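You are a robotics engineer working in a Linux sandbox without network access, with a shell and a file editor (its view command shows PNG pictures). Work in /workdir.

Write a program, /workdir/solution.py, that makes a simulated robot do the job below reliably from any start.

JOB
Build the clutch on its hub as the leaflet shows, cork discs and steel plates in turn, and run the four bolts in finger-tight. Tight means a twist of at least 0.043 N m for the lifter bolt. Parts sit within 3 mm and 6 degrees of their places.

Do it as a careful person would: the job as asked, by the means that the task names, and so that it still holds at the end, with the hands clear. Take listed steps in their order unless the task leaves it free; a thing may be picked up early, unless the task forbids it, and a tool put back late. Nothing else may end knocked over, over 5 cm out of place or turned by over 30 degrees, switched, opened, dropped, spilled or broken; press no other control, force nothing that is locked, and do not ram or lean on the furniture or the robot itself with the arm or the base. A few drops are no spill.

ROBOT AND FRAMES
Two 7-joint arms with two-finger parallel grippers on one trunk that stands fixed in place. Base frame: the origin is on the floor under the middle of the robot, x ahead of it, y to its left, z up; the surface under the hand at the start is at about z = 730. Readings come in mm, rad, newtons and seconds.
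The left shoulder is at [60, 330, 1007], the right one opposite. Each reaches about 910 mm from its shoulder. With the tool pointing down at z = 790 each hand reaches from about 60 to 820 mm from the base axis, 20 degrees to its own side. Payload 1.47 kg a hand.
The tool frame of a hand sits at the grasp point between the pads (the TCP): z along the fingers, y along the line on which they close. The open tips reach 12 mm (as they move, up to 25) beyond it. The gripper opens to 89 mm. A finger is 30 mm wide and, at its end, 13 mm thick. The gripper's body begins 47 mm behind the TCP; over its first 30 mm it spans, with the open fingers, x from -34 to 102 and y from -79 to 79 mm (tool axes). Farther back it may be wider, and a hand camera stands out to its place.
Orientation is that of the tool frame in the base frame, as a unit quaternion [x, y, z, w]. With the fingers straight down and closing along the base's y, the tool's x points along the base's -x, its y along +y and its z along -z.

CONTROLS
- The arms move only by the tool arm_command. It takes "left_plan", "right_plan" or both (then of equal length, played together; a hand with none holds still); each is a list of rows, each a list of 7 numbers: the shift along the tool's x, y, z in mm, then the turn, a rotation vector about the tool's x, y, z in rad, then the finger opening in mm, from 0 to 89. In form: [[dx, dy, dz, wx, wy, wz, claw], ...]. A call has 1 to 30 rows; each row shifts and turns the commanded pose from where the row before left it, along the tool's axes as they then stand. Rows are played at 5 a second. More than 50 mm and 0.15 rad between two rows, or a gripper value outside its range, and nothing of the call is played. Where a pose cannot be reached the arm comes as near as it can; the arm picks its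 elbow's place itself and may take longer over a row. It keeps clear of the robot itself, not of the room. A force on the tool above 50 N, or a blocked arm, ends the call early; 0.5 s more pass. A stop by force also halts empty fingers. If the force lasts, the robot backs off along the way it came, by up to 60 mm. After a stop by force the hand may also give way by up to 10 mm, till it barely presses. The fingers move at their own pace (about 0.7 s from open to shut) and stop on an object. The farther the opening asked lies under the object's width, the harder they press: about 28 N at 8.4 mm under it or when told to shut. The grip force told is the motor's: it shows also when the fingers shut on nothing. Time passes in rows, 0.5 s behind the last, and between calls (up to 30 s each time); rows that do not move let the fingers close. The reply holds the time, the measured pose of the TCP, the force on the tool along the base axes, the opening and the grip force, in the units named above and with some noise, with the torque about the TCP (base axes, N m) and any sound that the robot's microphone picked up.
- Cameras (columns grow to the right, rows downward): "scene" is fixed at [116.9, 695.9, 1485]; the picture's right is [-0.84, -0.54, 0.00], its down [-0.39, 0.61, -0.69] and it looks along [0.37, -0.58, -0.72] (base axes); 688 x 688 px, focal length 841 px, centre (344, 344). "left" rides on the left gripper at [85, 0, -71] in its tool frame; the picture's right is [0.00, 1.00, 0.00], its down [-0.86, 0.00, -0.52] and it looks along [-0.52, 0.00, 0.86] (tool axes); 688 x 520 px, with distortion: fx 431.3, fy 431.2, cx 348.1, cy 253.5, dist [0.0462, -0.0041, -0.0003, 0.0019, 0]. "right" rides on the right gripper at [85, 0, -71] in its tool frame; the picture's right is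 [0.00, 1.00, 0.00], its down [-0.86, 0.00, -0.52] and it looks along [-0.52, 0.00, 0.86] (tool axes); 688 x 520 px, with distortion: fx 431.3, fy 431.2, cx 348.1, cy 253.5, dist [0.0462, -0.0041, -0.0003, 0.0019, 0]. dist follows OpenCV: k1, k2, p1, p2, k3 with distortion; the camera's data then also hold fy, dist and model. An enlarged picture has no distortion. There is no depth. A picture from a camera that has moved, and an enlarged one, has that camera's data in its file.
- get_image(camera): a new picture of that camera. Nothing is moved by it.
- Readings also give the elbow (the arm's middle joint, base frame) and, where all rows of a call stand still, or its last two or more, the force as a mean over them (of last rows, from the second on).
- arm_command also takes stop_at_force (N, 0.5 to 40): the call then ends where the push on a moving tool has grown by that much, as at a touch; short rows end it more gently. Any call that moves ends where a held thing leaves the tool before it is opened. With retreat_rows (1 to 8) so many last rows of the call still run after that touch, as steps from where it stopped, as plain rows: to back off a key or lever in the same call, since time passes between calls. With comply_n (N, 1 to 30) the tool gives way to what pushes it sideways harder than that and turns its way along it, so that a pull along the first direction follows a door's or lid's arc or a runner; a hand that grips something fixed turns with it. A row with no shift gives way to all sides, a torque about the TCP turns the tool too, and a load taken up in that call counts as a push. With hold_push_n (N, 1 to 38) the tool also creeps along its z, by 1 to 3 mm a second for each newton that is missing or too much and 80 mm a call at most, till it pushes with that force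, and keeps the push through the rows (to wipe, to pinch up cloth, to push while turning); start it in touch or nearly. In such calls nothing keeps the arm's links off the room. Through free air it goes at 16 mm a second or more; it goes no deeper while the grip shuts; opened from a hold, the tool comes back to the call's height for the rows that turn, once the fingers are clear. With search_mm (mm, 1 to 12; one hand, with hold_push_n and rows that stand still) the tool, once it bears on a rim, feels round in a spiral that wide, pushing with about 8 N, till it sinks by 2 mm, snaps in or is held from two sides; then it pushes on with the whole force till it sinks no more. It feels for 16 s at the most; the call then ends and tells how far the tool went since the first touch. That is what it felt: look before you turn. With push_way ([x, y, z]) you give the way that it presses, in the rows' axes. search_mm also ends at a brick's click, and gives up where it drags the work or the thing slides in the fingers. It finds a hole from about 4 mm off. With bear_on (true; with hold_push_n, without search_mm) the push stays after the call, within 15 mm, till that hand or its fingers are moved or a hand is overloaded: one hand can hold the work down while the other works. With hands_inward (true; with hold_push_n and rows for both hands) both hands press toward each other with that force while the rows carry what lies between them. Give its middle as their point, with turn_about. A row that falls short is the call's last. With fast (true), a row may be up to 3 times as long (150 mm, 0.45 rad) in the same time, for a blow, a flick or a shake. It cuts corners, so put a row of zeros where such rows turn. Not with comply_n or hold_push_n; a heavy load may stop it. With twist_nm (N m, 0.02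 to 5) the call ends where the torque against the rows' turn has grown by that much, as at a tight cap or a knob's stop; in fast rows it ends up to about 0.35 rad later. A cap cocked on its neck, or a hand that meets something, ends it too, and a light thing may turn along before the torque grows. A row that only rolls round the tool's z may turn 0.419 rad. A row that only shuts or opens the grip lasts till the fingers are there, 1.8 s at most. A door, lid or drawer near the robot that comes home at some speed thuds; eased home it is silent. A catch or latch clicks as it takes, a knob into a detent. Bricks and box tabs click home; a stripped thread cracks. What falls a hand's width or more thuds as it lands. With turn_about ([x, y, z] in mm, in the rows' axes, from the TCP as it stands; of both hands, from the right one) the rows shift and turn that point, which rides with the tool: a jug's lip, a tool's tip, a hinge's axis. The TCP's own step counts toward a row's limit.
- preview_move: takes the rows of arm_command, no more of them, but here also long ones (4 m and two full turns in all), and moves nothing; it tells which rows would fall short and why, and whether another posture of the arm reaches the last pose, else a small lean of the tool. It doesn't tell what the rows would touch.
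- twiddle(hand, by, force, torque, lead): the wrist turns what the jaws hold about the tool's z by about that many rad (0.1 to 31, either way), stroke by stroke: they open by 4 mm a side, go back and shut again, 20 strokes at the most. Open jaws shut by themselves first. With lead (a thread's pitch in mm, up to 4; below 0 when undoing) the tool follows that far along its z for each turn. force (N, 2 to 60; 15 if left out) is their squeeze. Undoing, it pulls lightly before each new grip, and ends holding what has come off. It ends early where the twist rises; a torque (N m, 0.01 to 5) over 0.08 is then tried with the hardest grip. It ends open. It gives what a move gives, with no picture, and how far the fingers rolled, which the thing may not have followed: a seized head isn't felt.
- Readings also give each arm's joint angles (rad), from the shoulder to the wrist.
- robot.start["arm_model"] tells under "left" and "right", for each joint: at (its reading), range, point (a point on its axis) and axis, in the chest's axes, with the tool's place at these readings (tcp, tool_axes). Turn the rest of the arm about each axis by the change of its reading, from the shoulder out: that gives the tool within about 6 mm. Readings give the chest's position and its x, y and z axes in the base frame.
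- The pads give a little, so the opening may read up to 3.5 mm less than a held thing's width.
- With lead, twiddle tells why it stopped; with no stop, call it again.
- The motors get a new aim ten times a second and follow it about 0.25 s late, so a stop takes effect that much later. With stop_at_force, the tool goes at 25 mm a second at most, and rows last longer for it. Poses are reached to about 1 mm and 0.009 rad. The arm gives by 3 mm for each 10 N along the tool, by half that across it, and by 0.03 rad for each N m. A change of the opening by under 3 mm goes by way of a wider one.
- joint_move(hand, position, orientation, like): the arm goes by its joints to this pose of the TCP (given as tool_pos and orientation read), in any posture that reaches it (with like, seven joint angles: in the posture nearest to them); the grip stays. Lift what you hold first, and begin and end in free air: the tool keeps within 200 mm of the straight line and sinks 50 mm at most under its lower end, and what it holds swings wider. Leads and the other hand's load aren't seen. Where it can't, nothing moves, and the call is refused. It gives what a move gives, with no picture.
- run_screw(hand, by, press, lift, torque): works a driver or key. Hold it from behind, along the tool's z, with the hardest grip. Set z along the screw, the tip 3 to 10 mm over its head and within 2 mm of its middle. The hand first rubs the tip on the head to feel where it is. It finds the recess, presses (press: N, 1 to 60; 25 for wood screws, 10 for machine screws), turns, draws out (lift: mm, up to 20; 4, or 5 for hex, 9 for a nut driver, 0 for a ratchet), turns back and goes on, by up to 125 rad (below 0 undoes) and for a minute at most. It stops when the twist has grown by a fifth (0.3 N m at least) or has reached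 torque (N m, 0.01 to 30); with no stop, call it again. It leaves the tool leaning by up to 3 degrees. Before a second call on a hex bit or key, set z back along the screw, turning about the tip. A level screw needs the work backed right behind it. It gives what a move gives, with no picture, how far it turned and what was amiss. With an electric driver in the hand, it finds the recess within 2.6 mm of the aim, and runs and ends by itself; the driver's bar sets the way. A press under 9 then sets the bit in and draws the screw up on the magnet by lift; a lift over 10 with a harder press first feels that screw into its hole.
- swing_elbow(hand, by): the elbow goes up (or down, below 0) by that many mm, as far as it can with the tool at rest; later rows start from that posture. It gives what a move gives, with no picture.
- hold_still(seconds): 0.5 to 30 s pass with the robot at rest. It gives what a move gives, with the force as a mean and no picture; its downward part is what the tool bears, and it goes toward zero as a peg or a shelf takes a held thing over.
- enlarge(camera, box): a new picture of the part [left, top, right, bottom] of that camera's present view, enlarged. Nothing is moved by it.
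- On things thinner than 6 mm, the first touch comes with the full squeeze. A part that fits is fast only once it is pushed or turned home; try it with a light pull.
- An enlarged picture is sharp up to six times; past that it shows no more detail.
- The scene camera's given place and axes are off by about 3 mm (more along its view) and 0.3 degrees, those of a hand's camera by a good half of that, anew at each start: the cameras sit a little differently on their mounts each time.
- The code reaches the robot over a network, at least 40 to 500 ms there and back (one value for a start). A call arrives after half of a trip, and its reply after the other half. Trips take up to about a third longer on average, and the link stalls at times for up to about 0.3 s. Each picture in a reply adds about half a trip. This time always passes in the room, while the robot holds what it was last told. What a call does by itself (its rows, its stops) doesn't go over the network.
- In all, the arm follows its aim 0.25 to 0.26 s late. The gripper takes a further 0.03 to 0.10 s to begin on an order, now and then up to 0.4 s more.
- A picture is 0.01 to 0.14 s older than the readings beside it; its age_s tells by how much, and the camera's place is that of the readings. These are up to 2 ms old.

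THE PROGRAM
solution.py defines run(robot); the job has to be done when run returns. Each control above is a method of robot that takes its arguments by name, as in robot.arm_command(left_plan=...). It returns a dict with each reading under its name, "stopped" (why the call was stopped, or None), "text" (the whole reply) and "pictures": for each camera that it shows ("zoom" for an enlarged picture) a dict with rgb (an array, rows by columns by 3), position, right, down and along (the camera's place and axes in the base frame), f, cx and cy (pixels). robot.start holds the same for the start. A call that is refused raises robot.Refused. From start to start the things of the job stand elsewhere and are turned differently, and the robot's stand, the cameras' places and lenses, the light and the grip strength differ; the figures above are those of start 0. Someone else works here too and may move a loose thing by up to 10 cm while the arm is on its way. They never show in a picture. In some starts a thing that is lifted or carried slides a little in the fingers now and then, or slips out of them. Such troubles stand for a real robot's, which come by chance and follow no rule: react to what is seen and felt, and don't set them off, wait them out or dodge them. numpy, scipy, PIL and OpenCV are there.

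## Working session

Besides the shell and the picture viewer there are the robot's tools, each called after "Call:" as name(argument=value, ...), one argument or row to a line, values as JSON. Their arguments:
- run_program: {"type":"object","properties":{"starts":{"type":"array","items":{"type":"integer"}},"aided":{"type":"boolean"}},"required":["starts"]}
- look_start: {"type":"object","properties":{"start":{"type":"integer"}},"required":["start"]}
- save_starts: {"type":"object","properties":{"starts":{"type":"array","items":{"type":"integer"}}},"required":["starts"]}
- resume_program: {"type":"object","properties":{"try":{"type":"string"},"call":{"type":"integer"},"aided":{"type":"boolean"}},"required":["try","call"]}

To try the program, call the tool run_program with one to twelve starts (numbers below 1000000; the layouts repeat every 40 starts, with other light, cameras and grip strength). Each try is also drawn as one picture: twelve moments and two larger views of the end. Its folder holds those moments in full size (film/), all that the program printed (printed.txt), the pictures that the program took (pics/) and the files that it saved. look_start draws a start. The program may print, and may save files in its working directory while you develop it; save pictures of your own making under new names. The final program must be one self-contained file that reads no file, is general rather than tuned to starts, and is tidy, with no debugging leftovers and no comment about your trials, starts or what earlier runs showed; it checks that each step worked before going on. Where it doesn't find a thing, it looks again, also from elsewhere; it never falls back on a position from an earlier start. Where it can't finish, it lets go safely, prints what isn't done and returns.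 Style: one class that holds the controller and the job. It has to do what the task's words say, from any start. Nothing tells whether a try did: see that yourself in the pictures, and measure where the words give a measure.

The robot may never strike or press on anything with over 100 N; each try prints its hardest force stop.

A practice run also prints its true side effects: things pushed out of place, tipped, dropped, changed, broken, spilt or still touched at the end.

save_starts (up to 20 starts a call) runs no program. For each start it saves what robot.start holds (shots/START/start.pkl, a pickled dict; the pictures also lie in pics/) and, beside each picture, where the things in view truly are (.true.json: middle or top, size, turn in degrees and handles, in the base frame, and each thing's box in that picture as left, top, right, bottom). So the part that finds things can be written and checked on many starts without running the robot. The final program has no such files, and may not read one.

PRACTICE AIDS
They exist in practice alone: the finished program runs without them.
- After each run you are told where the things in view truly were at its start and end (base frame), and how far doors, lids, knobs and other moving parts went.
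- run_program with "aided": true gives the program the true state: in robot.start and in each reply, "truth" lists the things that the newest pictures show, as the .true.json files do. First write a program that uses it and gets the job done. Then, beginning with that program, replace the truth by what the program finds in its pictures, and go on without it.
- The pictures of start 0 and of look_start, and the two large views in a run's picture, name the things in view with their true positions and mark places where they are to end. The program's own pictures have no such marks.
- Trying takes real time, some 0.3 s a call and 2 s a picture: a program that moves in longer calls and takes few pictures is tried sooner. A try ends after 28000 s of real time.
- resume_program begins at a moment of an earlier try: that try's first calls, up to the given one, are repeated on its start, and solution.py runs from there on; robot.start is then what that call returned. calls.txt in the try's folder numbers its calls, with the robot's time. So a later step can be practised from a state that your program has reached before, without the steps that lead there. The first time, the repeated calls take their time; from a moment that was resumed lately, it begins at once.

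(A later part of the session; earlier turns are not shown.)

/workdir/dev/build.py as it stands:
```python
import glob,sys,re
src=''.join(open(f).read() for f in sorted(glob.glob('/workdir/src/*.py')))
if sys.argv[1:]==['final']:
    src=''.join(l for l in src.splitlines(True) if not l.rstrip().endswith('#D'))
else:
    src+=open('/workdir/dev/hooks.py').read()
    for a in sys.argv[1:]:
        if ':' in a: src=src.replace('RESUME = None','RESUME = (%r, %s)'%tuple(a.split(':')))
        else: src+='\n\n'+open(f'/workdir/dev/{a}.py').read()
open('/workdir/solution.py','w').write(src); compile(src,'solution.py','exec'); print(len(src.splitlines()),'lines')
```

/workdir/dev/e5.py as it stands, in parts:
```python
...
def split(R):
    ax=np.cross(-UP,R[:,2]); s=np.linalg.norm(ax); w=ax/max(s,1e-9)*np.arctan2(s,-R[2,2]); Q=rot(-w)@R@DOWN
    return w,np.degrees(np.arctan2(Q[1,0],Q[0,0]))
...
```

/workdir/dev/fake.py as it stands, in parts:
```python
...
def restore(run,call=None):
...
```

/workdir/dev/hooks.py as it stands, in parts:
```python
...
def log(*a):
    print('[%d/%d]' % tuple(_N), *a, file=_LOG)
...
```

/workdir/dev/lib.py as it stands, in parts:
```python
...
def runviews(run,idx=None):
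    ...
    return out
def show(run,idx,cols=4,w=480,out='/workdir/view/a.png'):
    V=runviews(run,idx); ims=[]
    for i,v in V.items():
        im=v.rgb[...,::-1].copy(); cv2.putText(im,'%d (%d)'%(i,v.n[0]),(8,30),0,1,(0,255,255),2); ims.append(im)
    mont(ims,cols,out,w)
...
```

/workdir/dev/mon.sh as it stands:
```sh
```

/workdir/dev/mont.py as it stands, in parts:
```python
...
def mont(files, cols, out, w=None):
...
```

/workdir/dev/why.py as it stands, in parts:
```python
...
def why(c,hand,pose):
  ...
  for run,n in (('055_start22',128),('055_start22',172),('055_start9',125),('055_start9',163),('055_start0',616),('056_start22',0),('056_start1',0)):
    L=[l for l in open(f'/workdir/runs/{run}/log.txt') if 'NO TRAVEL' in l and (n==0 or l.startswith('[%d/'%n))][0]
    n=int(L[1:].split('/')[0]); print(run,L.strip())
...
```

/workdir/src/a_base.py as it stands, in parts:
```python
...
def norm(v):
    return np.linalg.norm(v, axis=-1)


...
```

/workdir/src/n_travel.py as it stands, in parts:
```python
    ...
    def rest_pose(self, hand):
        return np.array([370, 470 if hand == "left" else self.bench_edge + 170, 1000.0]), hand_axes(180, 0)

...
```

Call:
run_program(
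  starts=[22,9,2,3,6,8,12,13],
)

```text
start 22: the program ran to its end; ended at 318 s after 238 calls; force stops 0; side effects: none; picture: runs/057_start22/film.png
truly, at the start (base frame, mm): cork clutch disc middle [348.0, 194.0, 744.0], turned -15.0 degrees; steel clutch plate middle [406.0, -289.0, 744.0], turned -27.0 degrees; cork clutch disc middle [453.0, 127.0, 744.0], turned -13.0 degrees; steel clutch plate middle [411.0, -270.0, 747.0], turned -62.0 degrees; cork clutch disc middle [458.0, 343.0, 739.0], turned -173.0 degrees; steel clutch plate middle [417.0, -294.0, 745.0], turned -12.0 degrees; cork clutch disc middle [681.0, 254.0, 731.0], turned -155.0 degrees; gold pressure plate middle [477.0, -481.0, 744.0], turned 132.0 degrees; blue coil spring middle [622.0, -223.0, 741.0], turned 28.0 degrees; blue coil spring middle [450.0, -104.0, 741.0], turned 109.0 degrees; blue coil spring middle [299.0, -157.0, 741.0], turned 146.0 degrees; blue coil spring middle [646.0, -405.0, 741.0], turned 107.0 degrees; star plate middle [589.0, 25.0, 740.0], turned -56.0 degrees; lifter bolt middle [328.0, 8.0, 741.0], turned -158.0 degrees; lifter bolt middle [448.0, -170.0, 741.0], turned 51.0 degrees; lifter bolt middle [269.0, -110.0, 741.0], turned -79.0 degrees
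truly, at the end (base frame, mm): cork clutch disc middle [348.0, 194.0, 744.0], turned -15.0 degrees; steel clutch plate middle [406.0, -289.0, 744.0], turned -27.0 degrees; cork clutch disc middle [473.0, 106.0, 744.0], turned -29.0 degrees; steel clutch plate middle [411.0, -270.0, 747.0], turned -62.0 degrees; cork clutch disc middle [458.0, 343.0, 739.0], turned -173.0 degrees; steel clutch plate middle [417.0, -294.0, 745.0], turned -12.0 degrees; cork clutch disc middle [681.0, 254.0, 731.0], turned -155.0 degrees; gold pressure plate middle [477.0, -481.0, 744.0], turned 132.0 degrees; blue coil spring middle [622.0, -223.0, 741.0], turned 28.0 degrees; blue coil spring middle [450.0, -104.0, 741.0], turned 109.0 degrees; blue coil spring middle [299.0, -157.0, 741.0], turned 146.0 degrees; blue coil spring middle [646.0, -405.0, 741.0], turned 107.0 degrees; star plate middle [589.0, 25.0, 740.0], turned -56.0 degrees; lifter bolt middle [328.0, 8.0, 741.0], turned -158.0 degrees; lifter bolt middle [448.0, -170.0, 741.0], turned 51.0 degrees; lifter bolt middle [269.0, -110.0, 741.0], turned -79.0 degrees

start 9: the program ran to its end; ended at 446 s after 300 calls; force stops 0; side effects: none; picture: runs/057_start9/film.png
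truly, at the start (base frame, mm): cork clutch disc middle [434.0, 156.0, 744.0], turned -90.0 degrees; steel clutch plate middle [393.0, -123.0, 740.0], turned 73.0 degrees; cork clutch disc middle [526.0, -100.0, 744.0], turned -179.0 degrees; steel clutch plate middle [456.0, -203.0, 744.0], turned 63.0 degrees; cork clutch disc middle [514.0, 403.0, 735.0], turned -53.0 degrees; steel clutch plate middle [585.0, -410.0, 741.0], turned -120.0 degrees; cork clutch disc middle [436.0, 302.0, 744.0], turned -134.0 degrees; gold pressure plate middle [413.0, -247.0, 751.0], turned 48.0 degrees; blue coil spring middle [507.0, 14.0, 738.0], turned -90.0 degrees; blue coil spring middle [447.0, 11.0, 749.0], turned 99.0 degrees; blue coil spring middle [408.0, 14.0, 749.0], turned 105.0 degrees; blue coil spring middle [703.0, 28.0, 741.0], turned -75.0 degrees; star plate middle [553.0, -445.0, 739.0], turned -147.0 degrees; lifter bolt middle [686.0, 244.0, 741.0], turned 126.0 degrees; lifter bolt middle [376.0, -30.0, 749.0], turned -103.0 degrees; lifter bolt middle [336.0, 3.0, 741.0], turned -140.0 degrees
truly, at the end (base frame, mm): cork clutch disc middle [447.0, 155.0, 744.0], turned -109.0 degrees; steel clutch plate middle [393.0, -123.0, 740.0], turned 73.0 degrees; cork clutch disc middle [526.0, -100.0, 744.0], turned -179.0 degrees; steel clutch plate middle [456.0, -203.0, 744.0], turned 63.0 degrees; cork clutch disc middle [514.0, 403.0, 735.0], turned -53.0 degrees; steel clutch plate middle [585.0, -410.0, 741.0], turned -120.0 degrees; cork clutch disc middle [437.0, 304.0, 744.0], turned -133.0 degrees; gold pressure plate middle [413.0, -247.0, 751.0], turned 48.0 degrees; blue coil spring middle [507.0, 14.0, 738.0], turned -90.0 degrees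; blue coil spring middle [447.0, 11.0, 749.0], turned 99.0 degrees; blue coil spring middle [408.0, 14.0, 749.0], turned 105.0 degrees; blue coil spring middle [703.0, 28.0, 741.0], turned -75.0 degrees; star plate middle [553.0, -445.0, 739.0], turned -147.0 degrees; lifter bolt middle [686.0, 244.0, 741.0], turned 126.0 degrees; lifter bolt middle [376.0, -30.0, 749.0], turned -103.0 degrees; lifter bolt middle [336.0, 3.0, 741.0], turned -140.0 degrees

start 2: the program ran to its end; ended at 430 s after 265 calls; force stops 0; side effects: none; picture: runs/057_start2/film.png
truly, at the start (base frame, mm): cork clutch disc middle [577.0, 321.0, 744.0], turned -1.0 degrees; steel clutch plate middle [450.0, -231.0, 740.0], turned 147.0 degrees; cork clutch disc middle [598.0, 193.0, 744.0], turned -76.0 degrees; steel clutch plate middle [460.0, -377.0, 741.0], turned 15.0 degrees; cork clutch disc middle [775.0, 375.0, 739.0], turned 9.0 degrees; steel clutch plate middle [616.0, -164.0, 741.0], turned 92.0 degrees; cork clutch disc middle [700.0, 293.0, 744.0], turned 43.0 degrees; gold pressure plate middle [609.0, -308.0, 747.0], turned -87.0 degrees; blue coil spring middle [779.0, -188.0, 741.0], turned -140.0 degrees; blue coil spring middle [564.0, 80.0, 741.0], turned -49.0 degrees; blue coil spring middle [438.0, 82.0, 741.0], turned 180.0 degrees; blue coil spring middle [609.0, -33.0, 738.0], turned -91.0 degrees; star plate middle [495.0, -108.0, 739.0], turned 126.0 degrees; lifter bolt middle [707.0, -135.0, 736.0], turned 167.0 degrees; lifter bolt middle [799.0, -249.0, 741.0], turned -11.0 degrees; lifter bolt middle [788.0, -104.0, 741.0], turned 1.0 degrees
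truly, at the end (base frame, mm): cork clutch disc middle [579.0, 322.0, 744.0], turned 2.0 degrees; steel clutch plate middle [450.0, -231.0, 740.0], turned 147.0 degrees; cork clutch disc middle [598.0, 189.0, 744.0], turned -72.0 degrees; steel clutch plate middle [460.0, -377.0, 741.0], turned 15.0 degrees; cork clutch disc middle [775.0, 375.0, 739.0], turned 9.0 degrees; steel clutch plate middle [616.0, -164.0, 741.0], turned 92.0 degrees; cork clutch disc middle [700.0, 293.0, 743.0], turned 43.0 degrees; gold pressure plate middle [609.0, -308.0, 747.0], turned -87.0 degrees; blue coil spring middle [779.0, -188.0, 741.0], turned -140.0 degrees; blue coil spring middle [564.0, 80.0, 741.0], turned -49.0 degrees; blue coil spring middle [438.0, 82.0, 741.0], turned 180.0 degrees; blue coil spring middle [609.0, -33.0, 738.0], turned -91.0 degrees; star plate middle [495.0, -108.0, 739.0], turned 126.0 degrees; lifter bolt middle [707.0, -135.0, 736.0], turned 167.0 degrees; lifter bolt middle [799.0, -249.0, 741.0], turned -11.0 degrees; lifter bolt middle [788.0, -104.0, 741.0], turned 1.0 degrees

start 3: the program ran to its end; ended at 368 s after 271 calls; force stops 0; side effects: none; picture: runs/057_start3/film.png
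truly, at the start (base frame, mm): cork clutch disc middle [406.0, 358.0, 738.0], turned -126.0 degrees; steel clutch plate middle [344.0, 1.0, 737.0], turned 56.0 degrees; cork clutch disc middle [316.0, 153.0, 741.0], turned -10.0 degrees; steel clutch plate middle [555.0, -438.0, 741.0], turned 13.0 degrees; cork clutch disc middle [309.0, -21.0, 739.0], turned 81.0 degrees; steel clutch plate middle [376.0, -467.0, 740.0], turned -121.0 degrees; cork clutch disc middle [512.0, 123.0, 744.0], turned -49.0 degrees; gold pressure plate middle [384.0, -310.0, 749.0], turned -24.0 degrees; blue coil spring middle [468.0, -137.0, 741.0], turned 44.0 degrees; blue coil spring middle [626.0, -205.0, 741.0], turned 70.0 degrees; blue coil spring middle [619.0, 93.0, 741.0], turned -12.0 degrees; blue coil spring middle [539.0, -35.0, 747.0], turned -131.0 degrees; star plate middle [539.0, -254.0, 746.0], turned -4.0 degrees; lifter bolt middle [633.0, 200.0, 741.0], turned 17.0 degrees; lifter bolt middle [478.0, -48.0, 741.0], turned -142.0 degrees; lifter bolt middle [342.0, -176.0, 740.0], turned -57.0 degrees
truly, at the end (base frame, mm): cork clutch disc middle [408.0, 357.0, 735.0], turned -125.0 degrees; steel clutch plate middle [344.0, 1.0, 737.0], turned 56.0 degrees; cork clutch disc middle [314.0, 155.0, 739.0], turned -11.0 degrees; steel clutch plate middle [555.0, -438.0, 741.0], turned 13.0 degrees; cork clutch disc middle [309.0, -21.0, 739.0], turned 81.0 degrees; steel clutch plate middle [376.0, -467.0, 740.0], turned -121.0 degrees; cork clutch disc middle [517.0, 127.0, 744.0], turned -48.0 degrees; gold pressure plate middle [384.0, -310.0, 749.0], turned -24.0 degrees; blue coil spring middle [468.0, -137.0, 741.0], turned 44.0 degrees; blue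 coil spring middle [626.0, -205.0, 741.0], turned 70.0 degrees; blue coil spring middle [619.0, 93.0, 741.0], turned -12.0 degrees; blue coil spring middle [539.0, -35.0, 747.0], turned -131.0 degrees; star plate middle [539.0, -254.0, 746.0], turned -4.0 degrees; lifter bolt middle [397.0, -112.0, 749.0], turned -144.0 degrees; lifter bolt middle [633.0, 200.0, 741.0], turned 17.0 degrees; lifter bolt middle [478.0, -48.0, 741.0], turned -142.0 degrees

start 6: the program ran to its end; ended at 337 s after 260 calls; force stops 0; side effects: none; picture: runs/057_start6/film.png
truly, at the start (base frame, mm): cork clutch disc middle [554.0, 251.0, 744.0], turned -32.0 degrees; steel clutch plate middle [602.0, -234.0, 744.0], turned -151.0 degrees; cork clutch disc middle [448.0, 148.0, 740.0], turned 36.0 degrees; steel clutch plate middle [679.0, -243.0, 745.0], turned 14.0 degrees; cork clutch disc middle [643.0, 384.0, 739.0], turned 126.0 degrees; steel clutch plate middle [735.0, -219.0, 742.0], turned 9.0 degrees; cork clutch disc middle [638.0, 129.0, 743.0], turned -134.0 degrees; gold pressure plate middle [723.0, -446.0, 745.0], turned 52.0 degrees; blue coil spring middle [602.0, -90.0, 741.0], turned -5.0 degrees; blue coil spring middle [522.0, 64.0, 738.0], turned -180.0 degrees; blue coil spring middle [766.0, -54.0, 747.0], turned -44.0 degrees; star plate middle [569.0, -277.0, 748.0], turned 64.0 degrees; lifter bolt middle [751.0, 62.0, 746.0], turned -104.0 degrees; lifter bolt middle [506.0, -85.0, 749.0], turned -131.0 degrees; lifter bolt middle [460.0, -117.0, 741.0], turned 76.0 degrees; ribbed drain board middle [590.0, 243.0, 736.0], turned -90.0 degrees
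truly, at the end (base frame, mm): cork clutch disc middle [518.0, 155.0, 748.0], turned -9.0 degrees; steel clutch plate middle [602.0, -234.0, 744.0], turned -151.0 degrees; cork clutch disc middle [448.0, 148.0, 740.0], turned 36.0 degrees; steel clutch plate middle [679.0, -243.0, 745.0], turned 14.0 degrees; cork clutch disc middle [643.0, 384.0, 739.0], turned 126.0 degrees; steel clutch plate middle [735.0, -219.0, 742.0], turned 9.0 degrees; cork clutch disc middle [638.0, 129.0, 743.0], turned -134.0 degrees; gold pressure plate middle [723.0, -446.0, 745.0], turned 52.0 degrees; blue coil spring middle [602.0, -90.0, 741.0], turned -5.0 degrees; blue coil spring middle [522.0, 64.0, 738.0], turned -180.0 degrees; blue coil spring middle [766.0, -54.0, 747.0], turned -44.0 degrees; star plate middle [569.0, -277.0, 748.0], turned 64.0 degrees; lifter bolt middle [751.0, 62.0, 746.0], turned -104.0 degrees; lifter bolt middle [506.0, -85.0, 749.0], turned -131.0 degrees; lifter bolt middle [460.0, -117.0, 741.0], turned 76.0 degrees; ribbed drain board middle [590.0, 244.0, 736.0], turned -90.0 degrees

start 8: the program ran to its end; ended at 367 s after 262 calls; force stops 0; side effects: none; picture: runs/057_start8/film.png
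truly, at the start (base frame, mm): cork clutch disc middle [553.0, 146.0, 744.0], turned 45.0 degrees; steel clutch plate middle [293.0, -39.0, 738.0], turned 121.0 degrees; cork clutch disc middle [375.0, 208.0, 744.0], turned -26.0 degrees; steel clutch plate middle [340.0, -320.0, 744.0], turned 79.0 degrees; cork clutch disc middle [512.0, 266.0, 741.0], turned -45.0 degrees; steel clutch plate middle [533.0, -547.0, 738.0], turned 36.0 degrees; cork clutch disc middle [558.0, -3.0, 745.0], turned 33.0 degrees; gold pressure plate middle [370.0, -484.0, 749.0], turned -71.0 degrees; blue coil spring middle [462.0, -130.0, 738.0], turned -90.0 degrees; blue coil spring middle [627.0, -290.0, 741.0], turned 145.0 degrees; blue coil spring middle [289.0, -233.0, 741.0], turned 55.0 degrees; blue coil spring middle [607.0, -161.0, 747.0], turned -74.0 degrees; star plate middle [430.0, 9.0, 739.0], turned 110.0 degrees; lifter bolt middle [562.0, -106.0, 746.0], turned -135.0 degrees; lifter bolt middle [427.0, -48.0, 741.0], turned 133.0 degrees; lifter bolt middle [442.0, -122.0, 740.0], turned -63.0 degrees
truly, at the end (base frame, mm): cork clutch disc middle [555.0, 147.0, 744.0], turned 49.0 degrees; steel clutch plate middle [293.0, -39.0, 738.0], turned 121.0 degrees; cork clutch disc middle [375.0, 208.0, 744.0], turned -26.0 degrees; steel clutch plate middle [340.0, -320.0, 744.0], turned 79.0 degrees; cork clutch disc middle [510.0, 275.0, 740.0], turned -42.0 degrees; steel clutch plate middle [533.0, -547.0, 738.0], turned 36.0 degrees; cork clutch disc middle [558.0, -3.0, 745.0], turned 33.0 degrees; gold pressure plate middle [370.0, -484.0, 749.0], turned -71.0 degrees; blue coil spring middle [462.0, -130.0, 738.0], turned -90.0 degrees; blue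 coil spring middle [289.0, -233.0, 741.0], turned 55.0 degrees; blue coil spring middle [607.0, -161.0, 747.0], turned -74.0 degrees; star plate middle [430.0, 9.0, 739.0], turned 110.0 degrees; lifter bolt middle [562.0, -106.0, 746.0], turned -135.0 degrees; lifter bolt middle [427.0, -48.0, 741.0], turned 133.0 degrees; lifter bolt middle [442.0, -122.0, 740.0], turned -63.0 degrees; ribbed drain board middle [440.0, 143.0, 736.0], turned -90.0 degrees

start 12: the program ran to its end; ended at 401 s after 279 calls; force stops 0; side effects: none; picture: runs/057_start12/film.png
truly, at the start (base frame, mm): cork clutch disc middle [403.0, 189.0, 741.0], turned 101.0 degrees; steel clutch plate middle [636.0, -570.0, 744.0], turned -126.0 degrees; cork clutch disc middle [417.0, 47.0, 741.0], turned 10.0 degrees; steel clutch plate middle [398.0, -197.0, 740.0], turned -101.0 degrees; cork clutch disc middle [525.0, 171.0, 744.0], turned -41.0 degrees; steel clutch plate middle [396.0, -433.0, 738.0], turned -56.0 degrees; cork clutch disc middle [606.0, 37.0, 744.0], turned -51.0 degrees; gold pressure plate middle [432.0, -257.0, 750.0], turned 7.0 degrees; blue coil spring middle [769.0, 22.0, 741.0], turned -174.0 degrees; blue coil spring middle [671.0, -114.0, 747.0], turned 103.0 degrees; blue coil spring middle [750.0, -160.0, 741.0], turned -44.0 degrees; blue coil spring middle [532.0, -274.0, 741.0], turned -154.0 degrees; star plate middle [505.0, 11.0, 747.0], turned 167.0 degrees; lifter bolt middle [508.0, -135.0, 749.0], turned 139.0 degrees; lifter bolt middle [573.0, -227.0, 741.0], turned -144.0 degrees; lifter bolt middle [436.0, -73.0, 741.0], turned -31.0 degrees
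truly, at the end (base frame, mm): cork clutch disc middle [403.0, 190.0, 741.0], turned 101.0 degrees; steel clutch plate middle [636.0, -570.0, 744.0], turned -126.0 degrees; cork clutch disc middle [417.0, 49.0, 741.0], turned 10.0 degrees; steel clutch plate middle [398.0, -197.0, 740.0], turned -101.0 degrees; cork clutch disc middle [521.0, 176.0, 744.0], turned -46.0 degrees; steel clutch plate middle [396.0, -433.0, 738.0], turned -56.0 degrees; cork clutch disc middle [606.0, 38.0, 744.0], turned -51.0 degrees; gold pressure plate middle [432.0, -257.0, 750.0], turned 7.0 degrees; blue coil spring middle [769.0, 22.0, 741.0], turned -174.0 degrees; blue coil spring middle [671.0, -114.0, 747.0], turned 103.0 degrees; blue coil spring middle [750.0, -160.0, 741.0], turned -44.0 degrees; blue coil spring middle [532.0, -274.0, 741.0], turned -154.0 degrees; star plate middle [505.0, 12.0, 747.0], turned 167.0 degrees; lifter bolt middle [508.0, -135.0, 749.0], turned 139.0 degrees; lifter bolt middle [573.0, -227.0, 741.0], turned -144.0 degrees; lifter bolt middle [436.0, -73.0, 741.0], turned -31.0 degrees

start 13: the program ran to its end; ended at 393 s after 313 calls; force stops 0; side effects: none; picture: runs/057_start13/film.png
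truly, at the start (base frame, mm): cork clutch disc middle [520.0, 150.0, 744.0], turned 84.0 degrees; steel clutch plate middle [609.0, -304.0, 742.0], turned -73.0 degrees; cork clutch disc middle [426.0, -1.0, 742.0], turned -132.0 degrees; steel clutch plate middle [586.0, -536.0, 738.0], turned -87.0 degrees; cork clutch disc middle [515.0, 281.0, 741.0], turned -83.0 degrees; steel clutch plate middle [590.0, -202.0, 745.0], turned -29.0 degrees; cork clutch disc middle [628.0, 188.0, 739.0], turned 93.0 degrees; gold pressure plate middle [481.0, -379.0, 747.0], turned -90.0 degrees; blue coil spring middle [485.0, -216.0, 741.0], turned 71.0 degrees; blue coil spring middle [676.0, -45.0, 738.0], turned -89.0 degrees; blue coil spring middle [417.0, -160.0, 749.0], turned -98.0 degrees; blue coil spring middle [535.0, -56.0, 747.0], turned -72.0 degrees; star plate middle [657.0, -434.0, 737.0], turned 18.0 degrees; lifter bolt middle [618.0, -53.0, 746.0], turned 147.0 degrees; lifter bolt middle [561.0, -102.0, 746.0], turned 112.0 degrees; lifter bolt middle [489.0, -160.0, 749.0], turned -115.0 degrees
truly, at the end (base frame, mm): cork clutch disc middle [516.0, 212.0, 747.0], turned 95.0 degrees; steel clutch plate middle [609.0, -304.0, 742.0], turned -73.0 degrees; cork clutch disc middle [426.0, -3.0, 742.0], turned -134.0 degrees; steel clutch plate middle [586.0, -536.0, 738.0], turned -87.0 degrees; cork clutch disc middle [515.0, 282.0, 740.0], turned -83.0 degrees; steel clutch plate middle [590.0, -202.0, 745.0], turned -29.0 degrees; cork clutch disc middle [628.0, 187.0, 739.0], turned 94.0 degrees; gold pressure plate middle [481.0, -379.0, 747.0], turned -90.0 degrees; blue coil spring middle [485.0, -216.0, 741.0], turned 71.0 degrees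; blue coil spring middle [676.0, -45.0, 738.0], turned -89.0 degrees; blue coil spring middle [535.0, -56.0, 747.0], turned -72.0 degrees; lifter bolt middle [618.0, -53.0, 746.0], turned 147.0 degrees; lifter bolt middle [561.0, -102.0, 746.0], turned 112.0 degrees; lifter bolt middle [489.0, -160.0, 749.0], turned -115.0 degrees; lifter bolt middle [318.0, -38.0, 741.0], turned 132.0 degrees; ribbed drain board middle [485.0, 148.0, 736.0], turned -87.0 degrees
```

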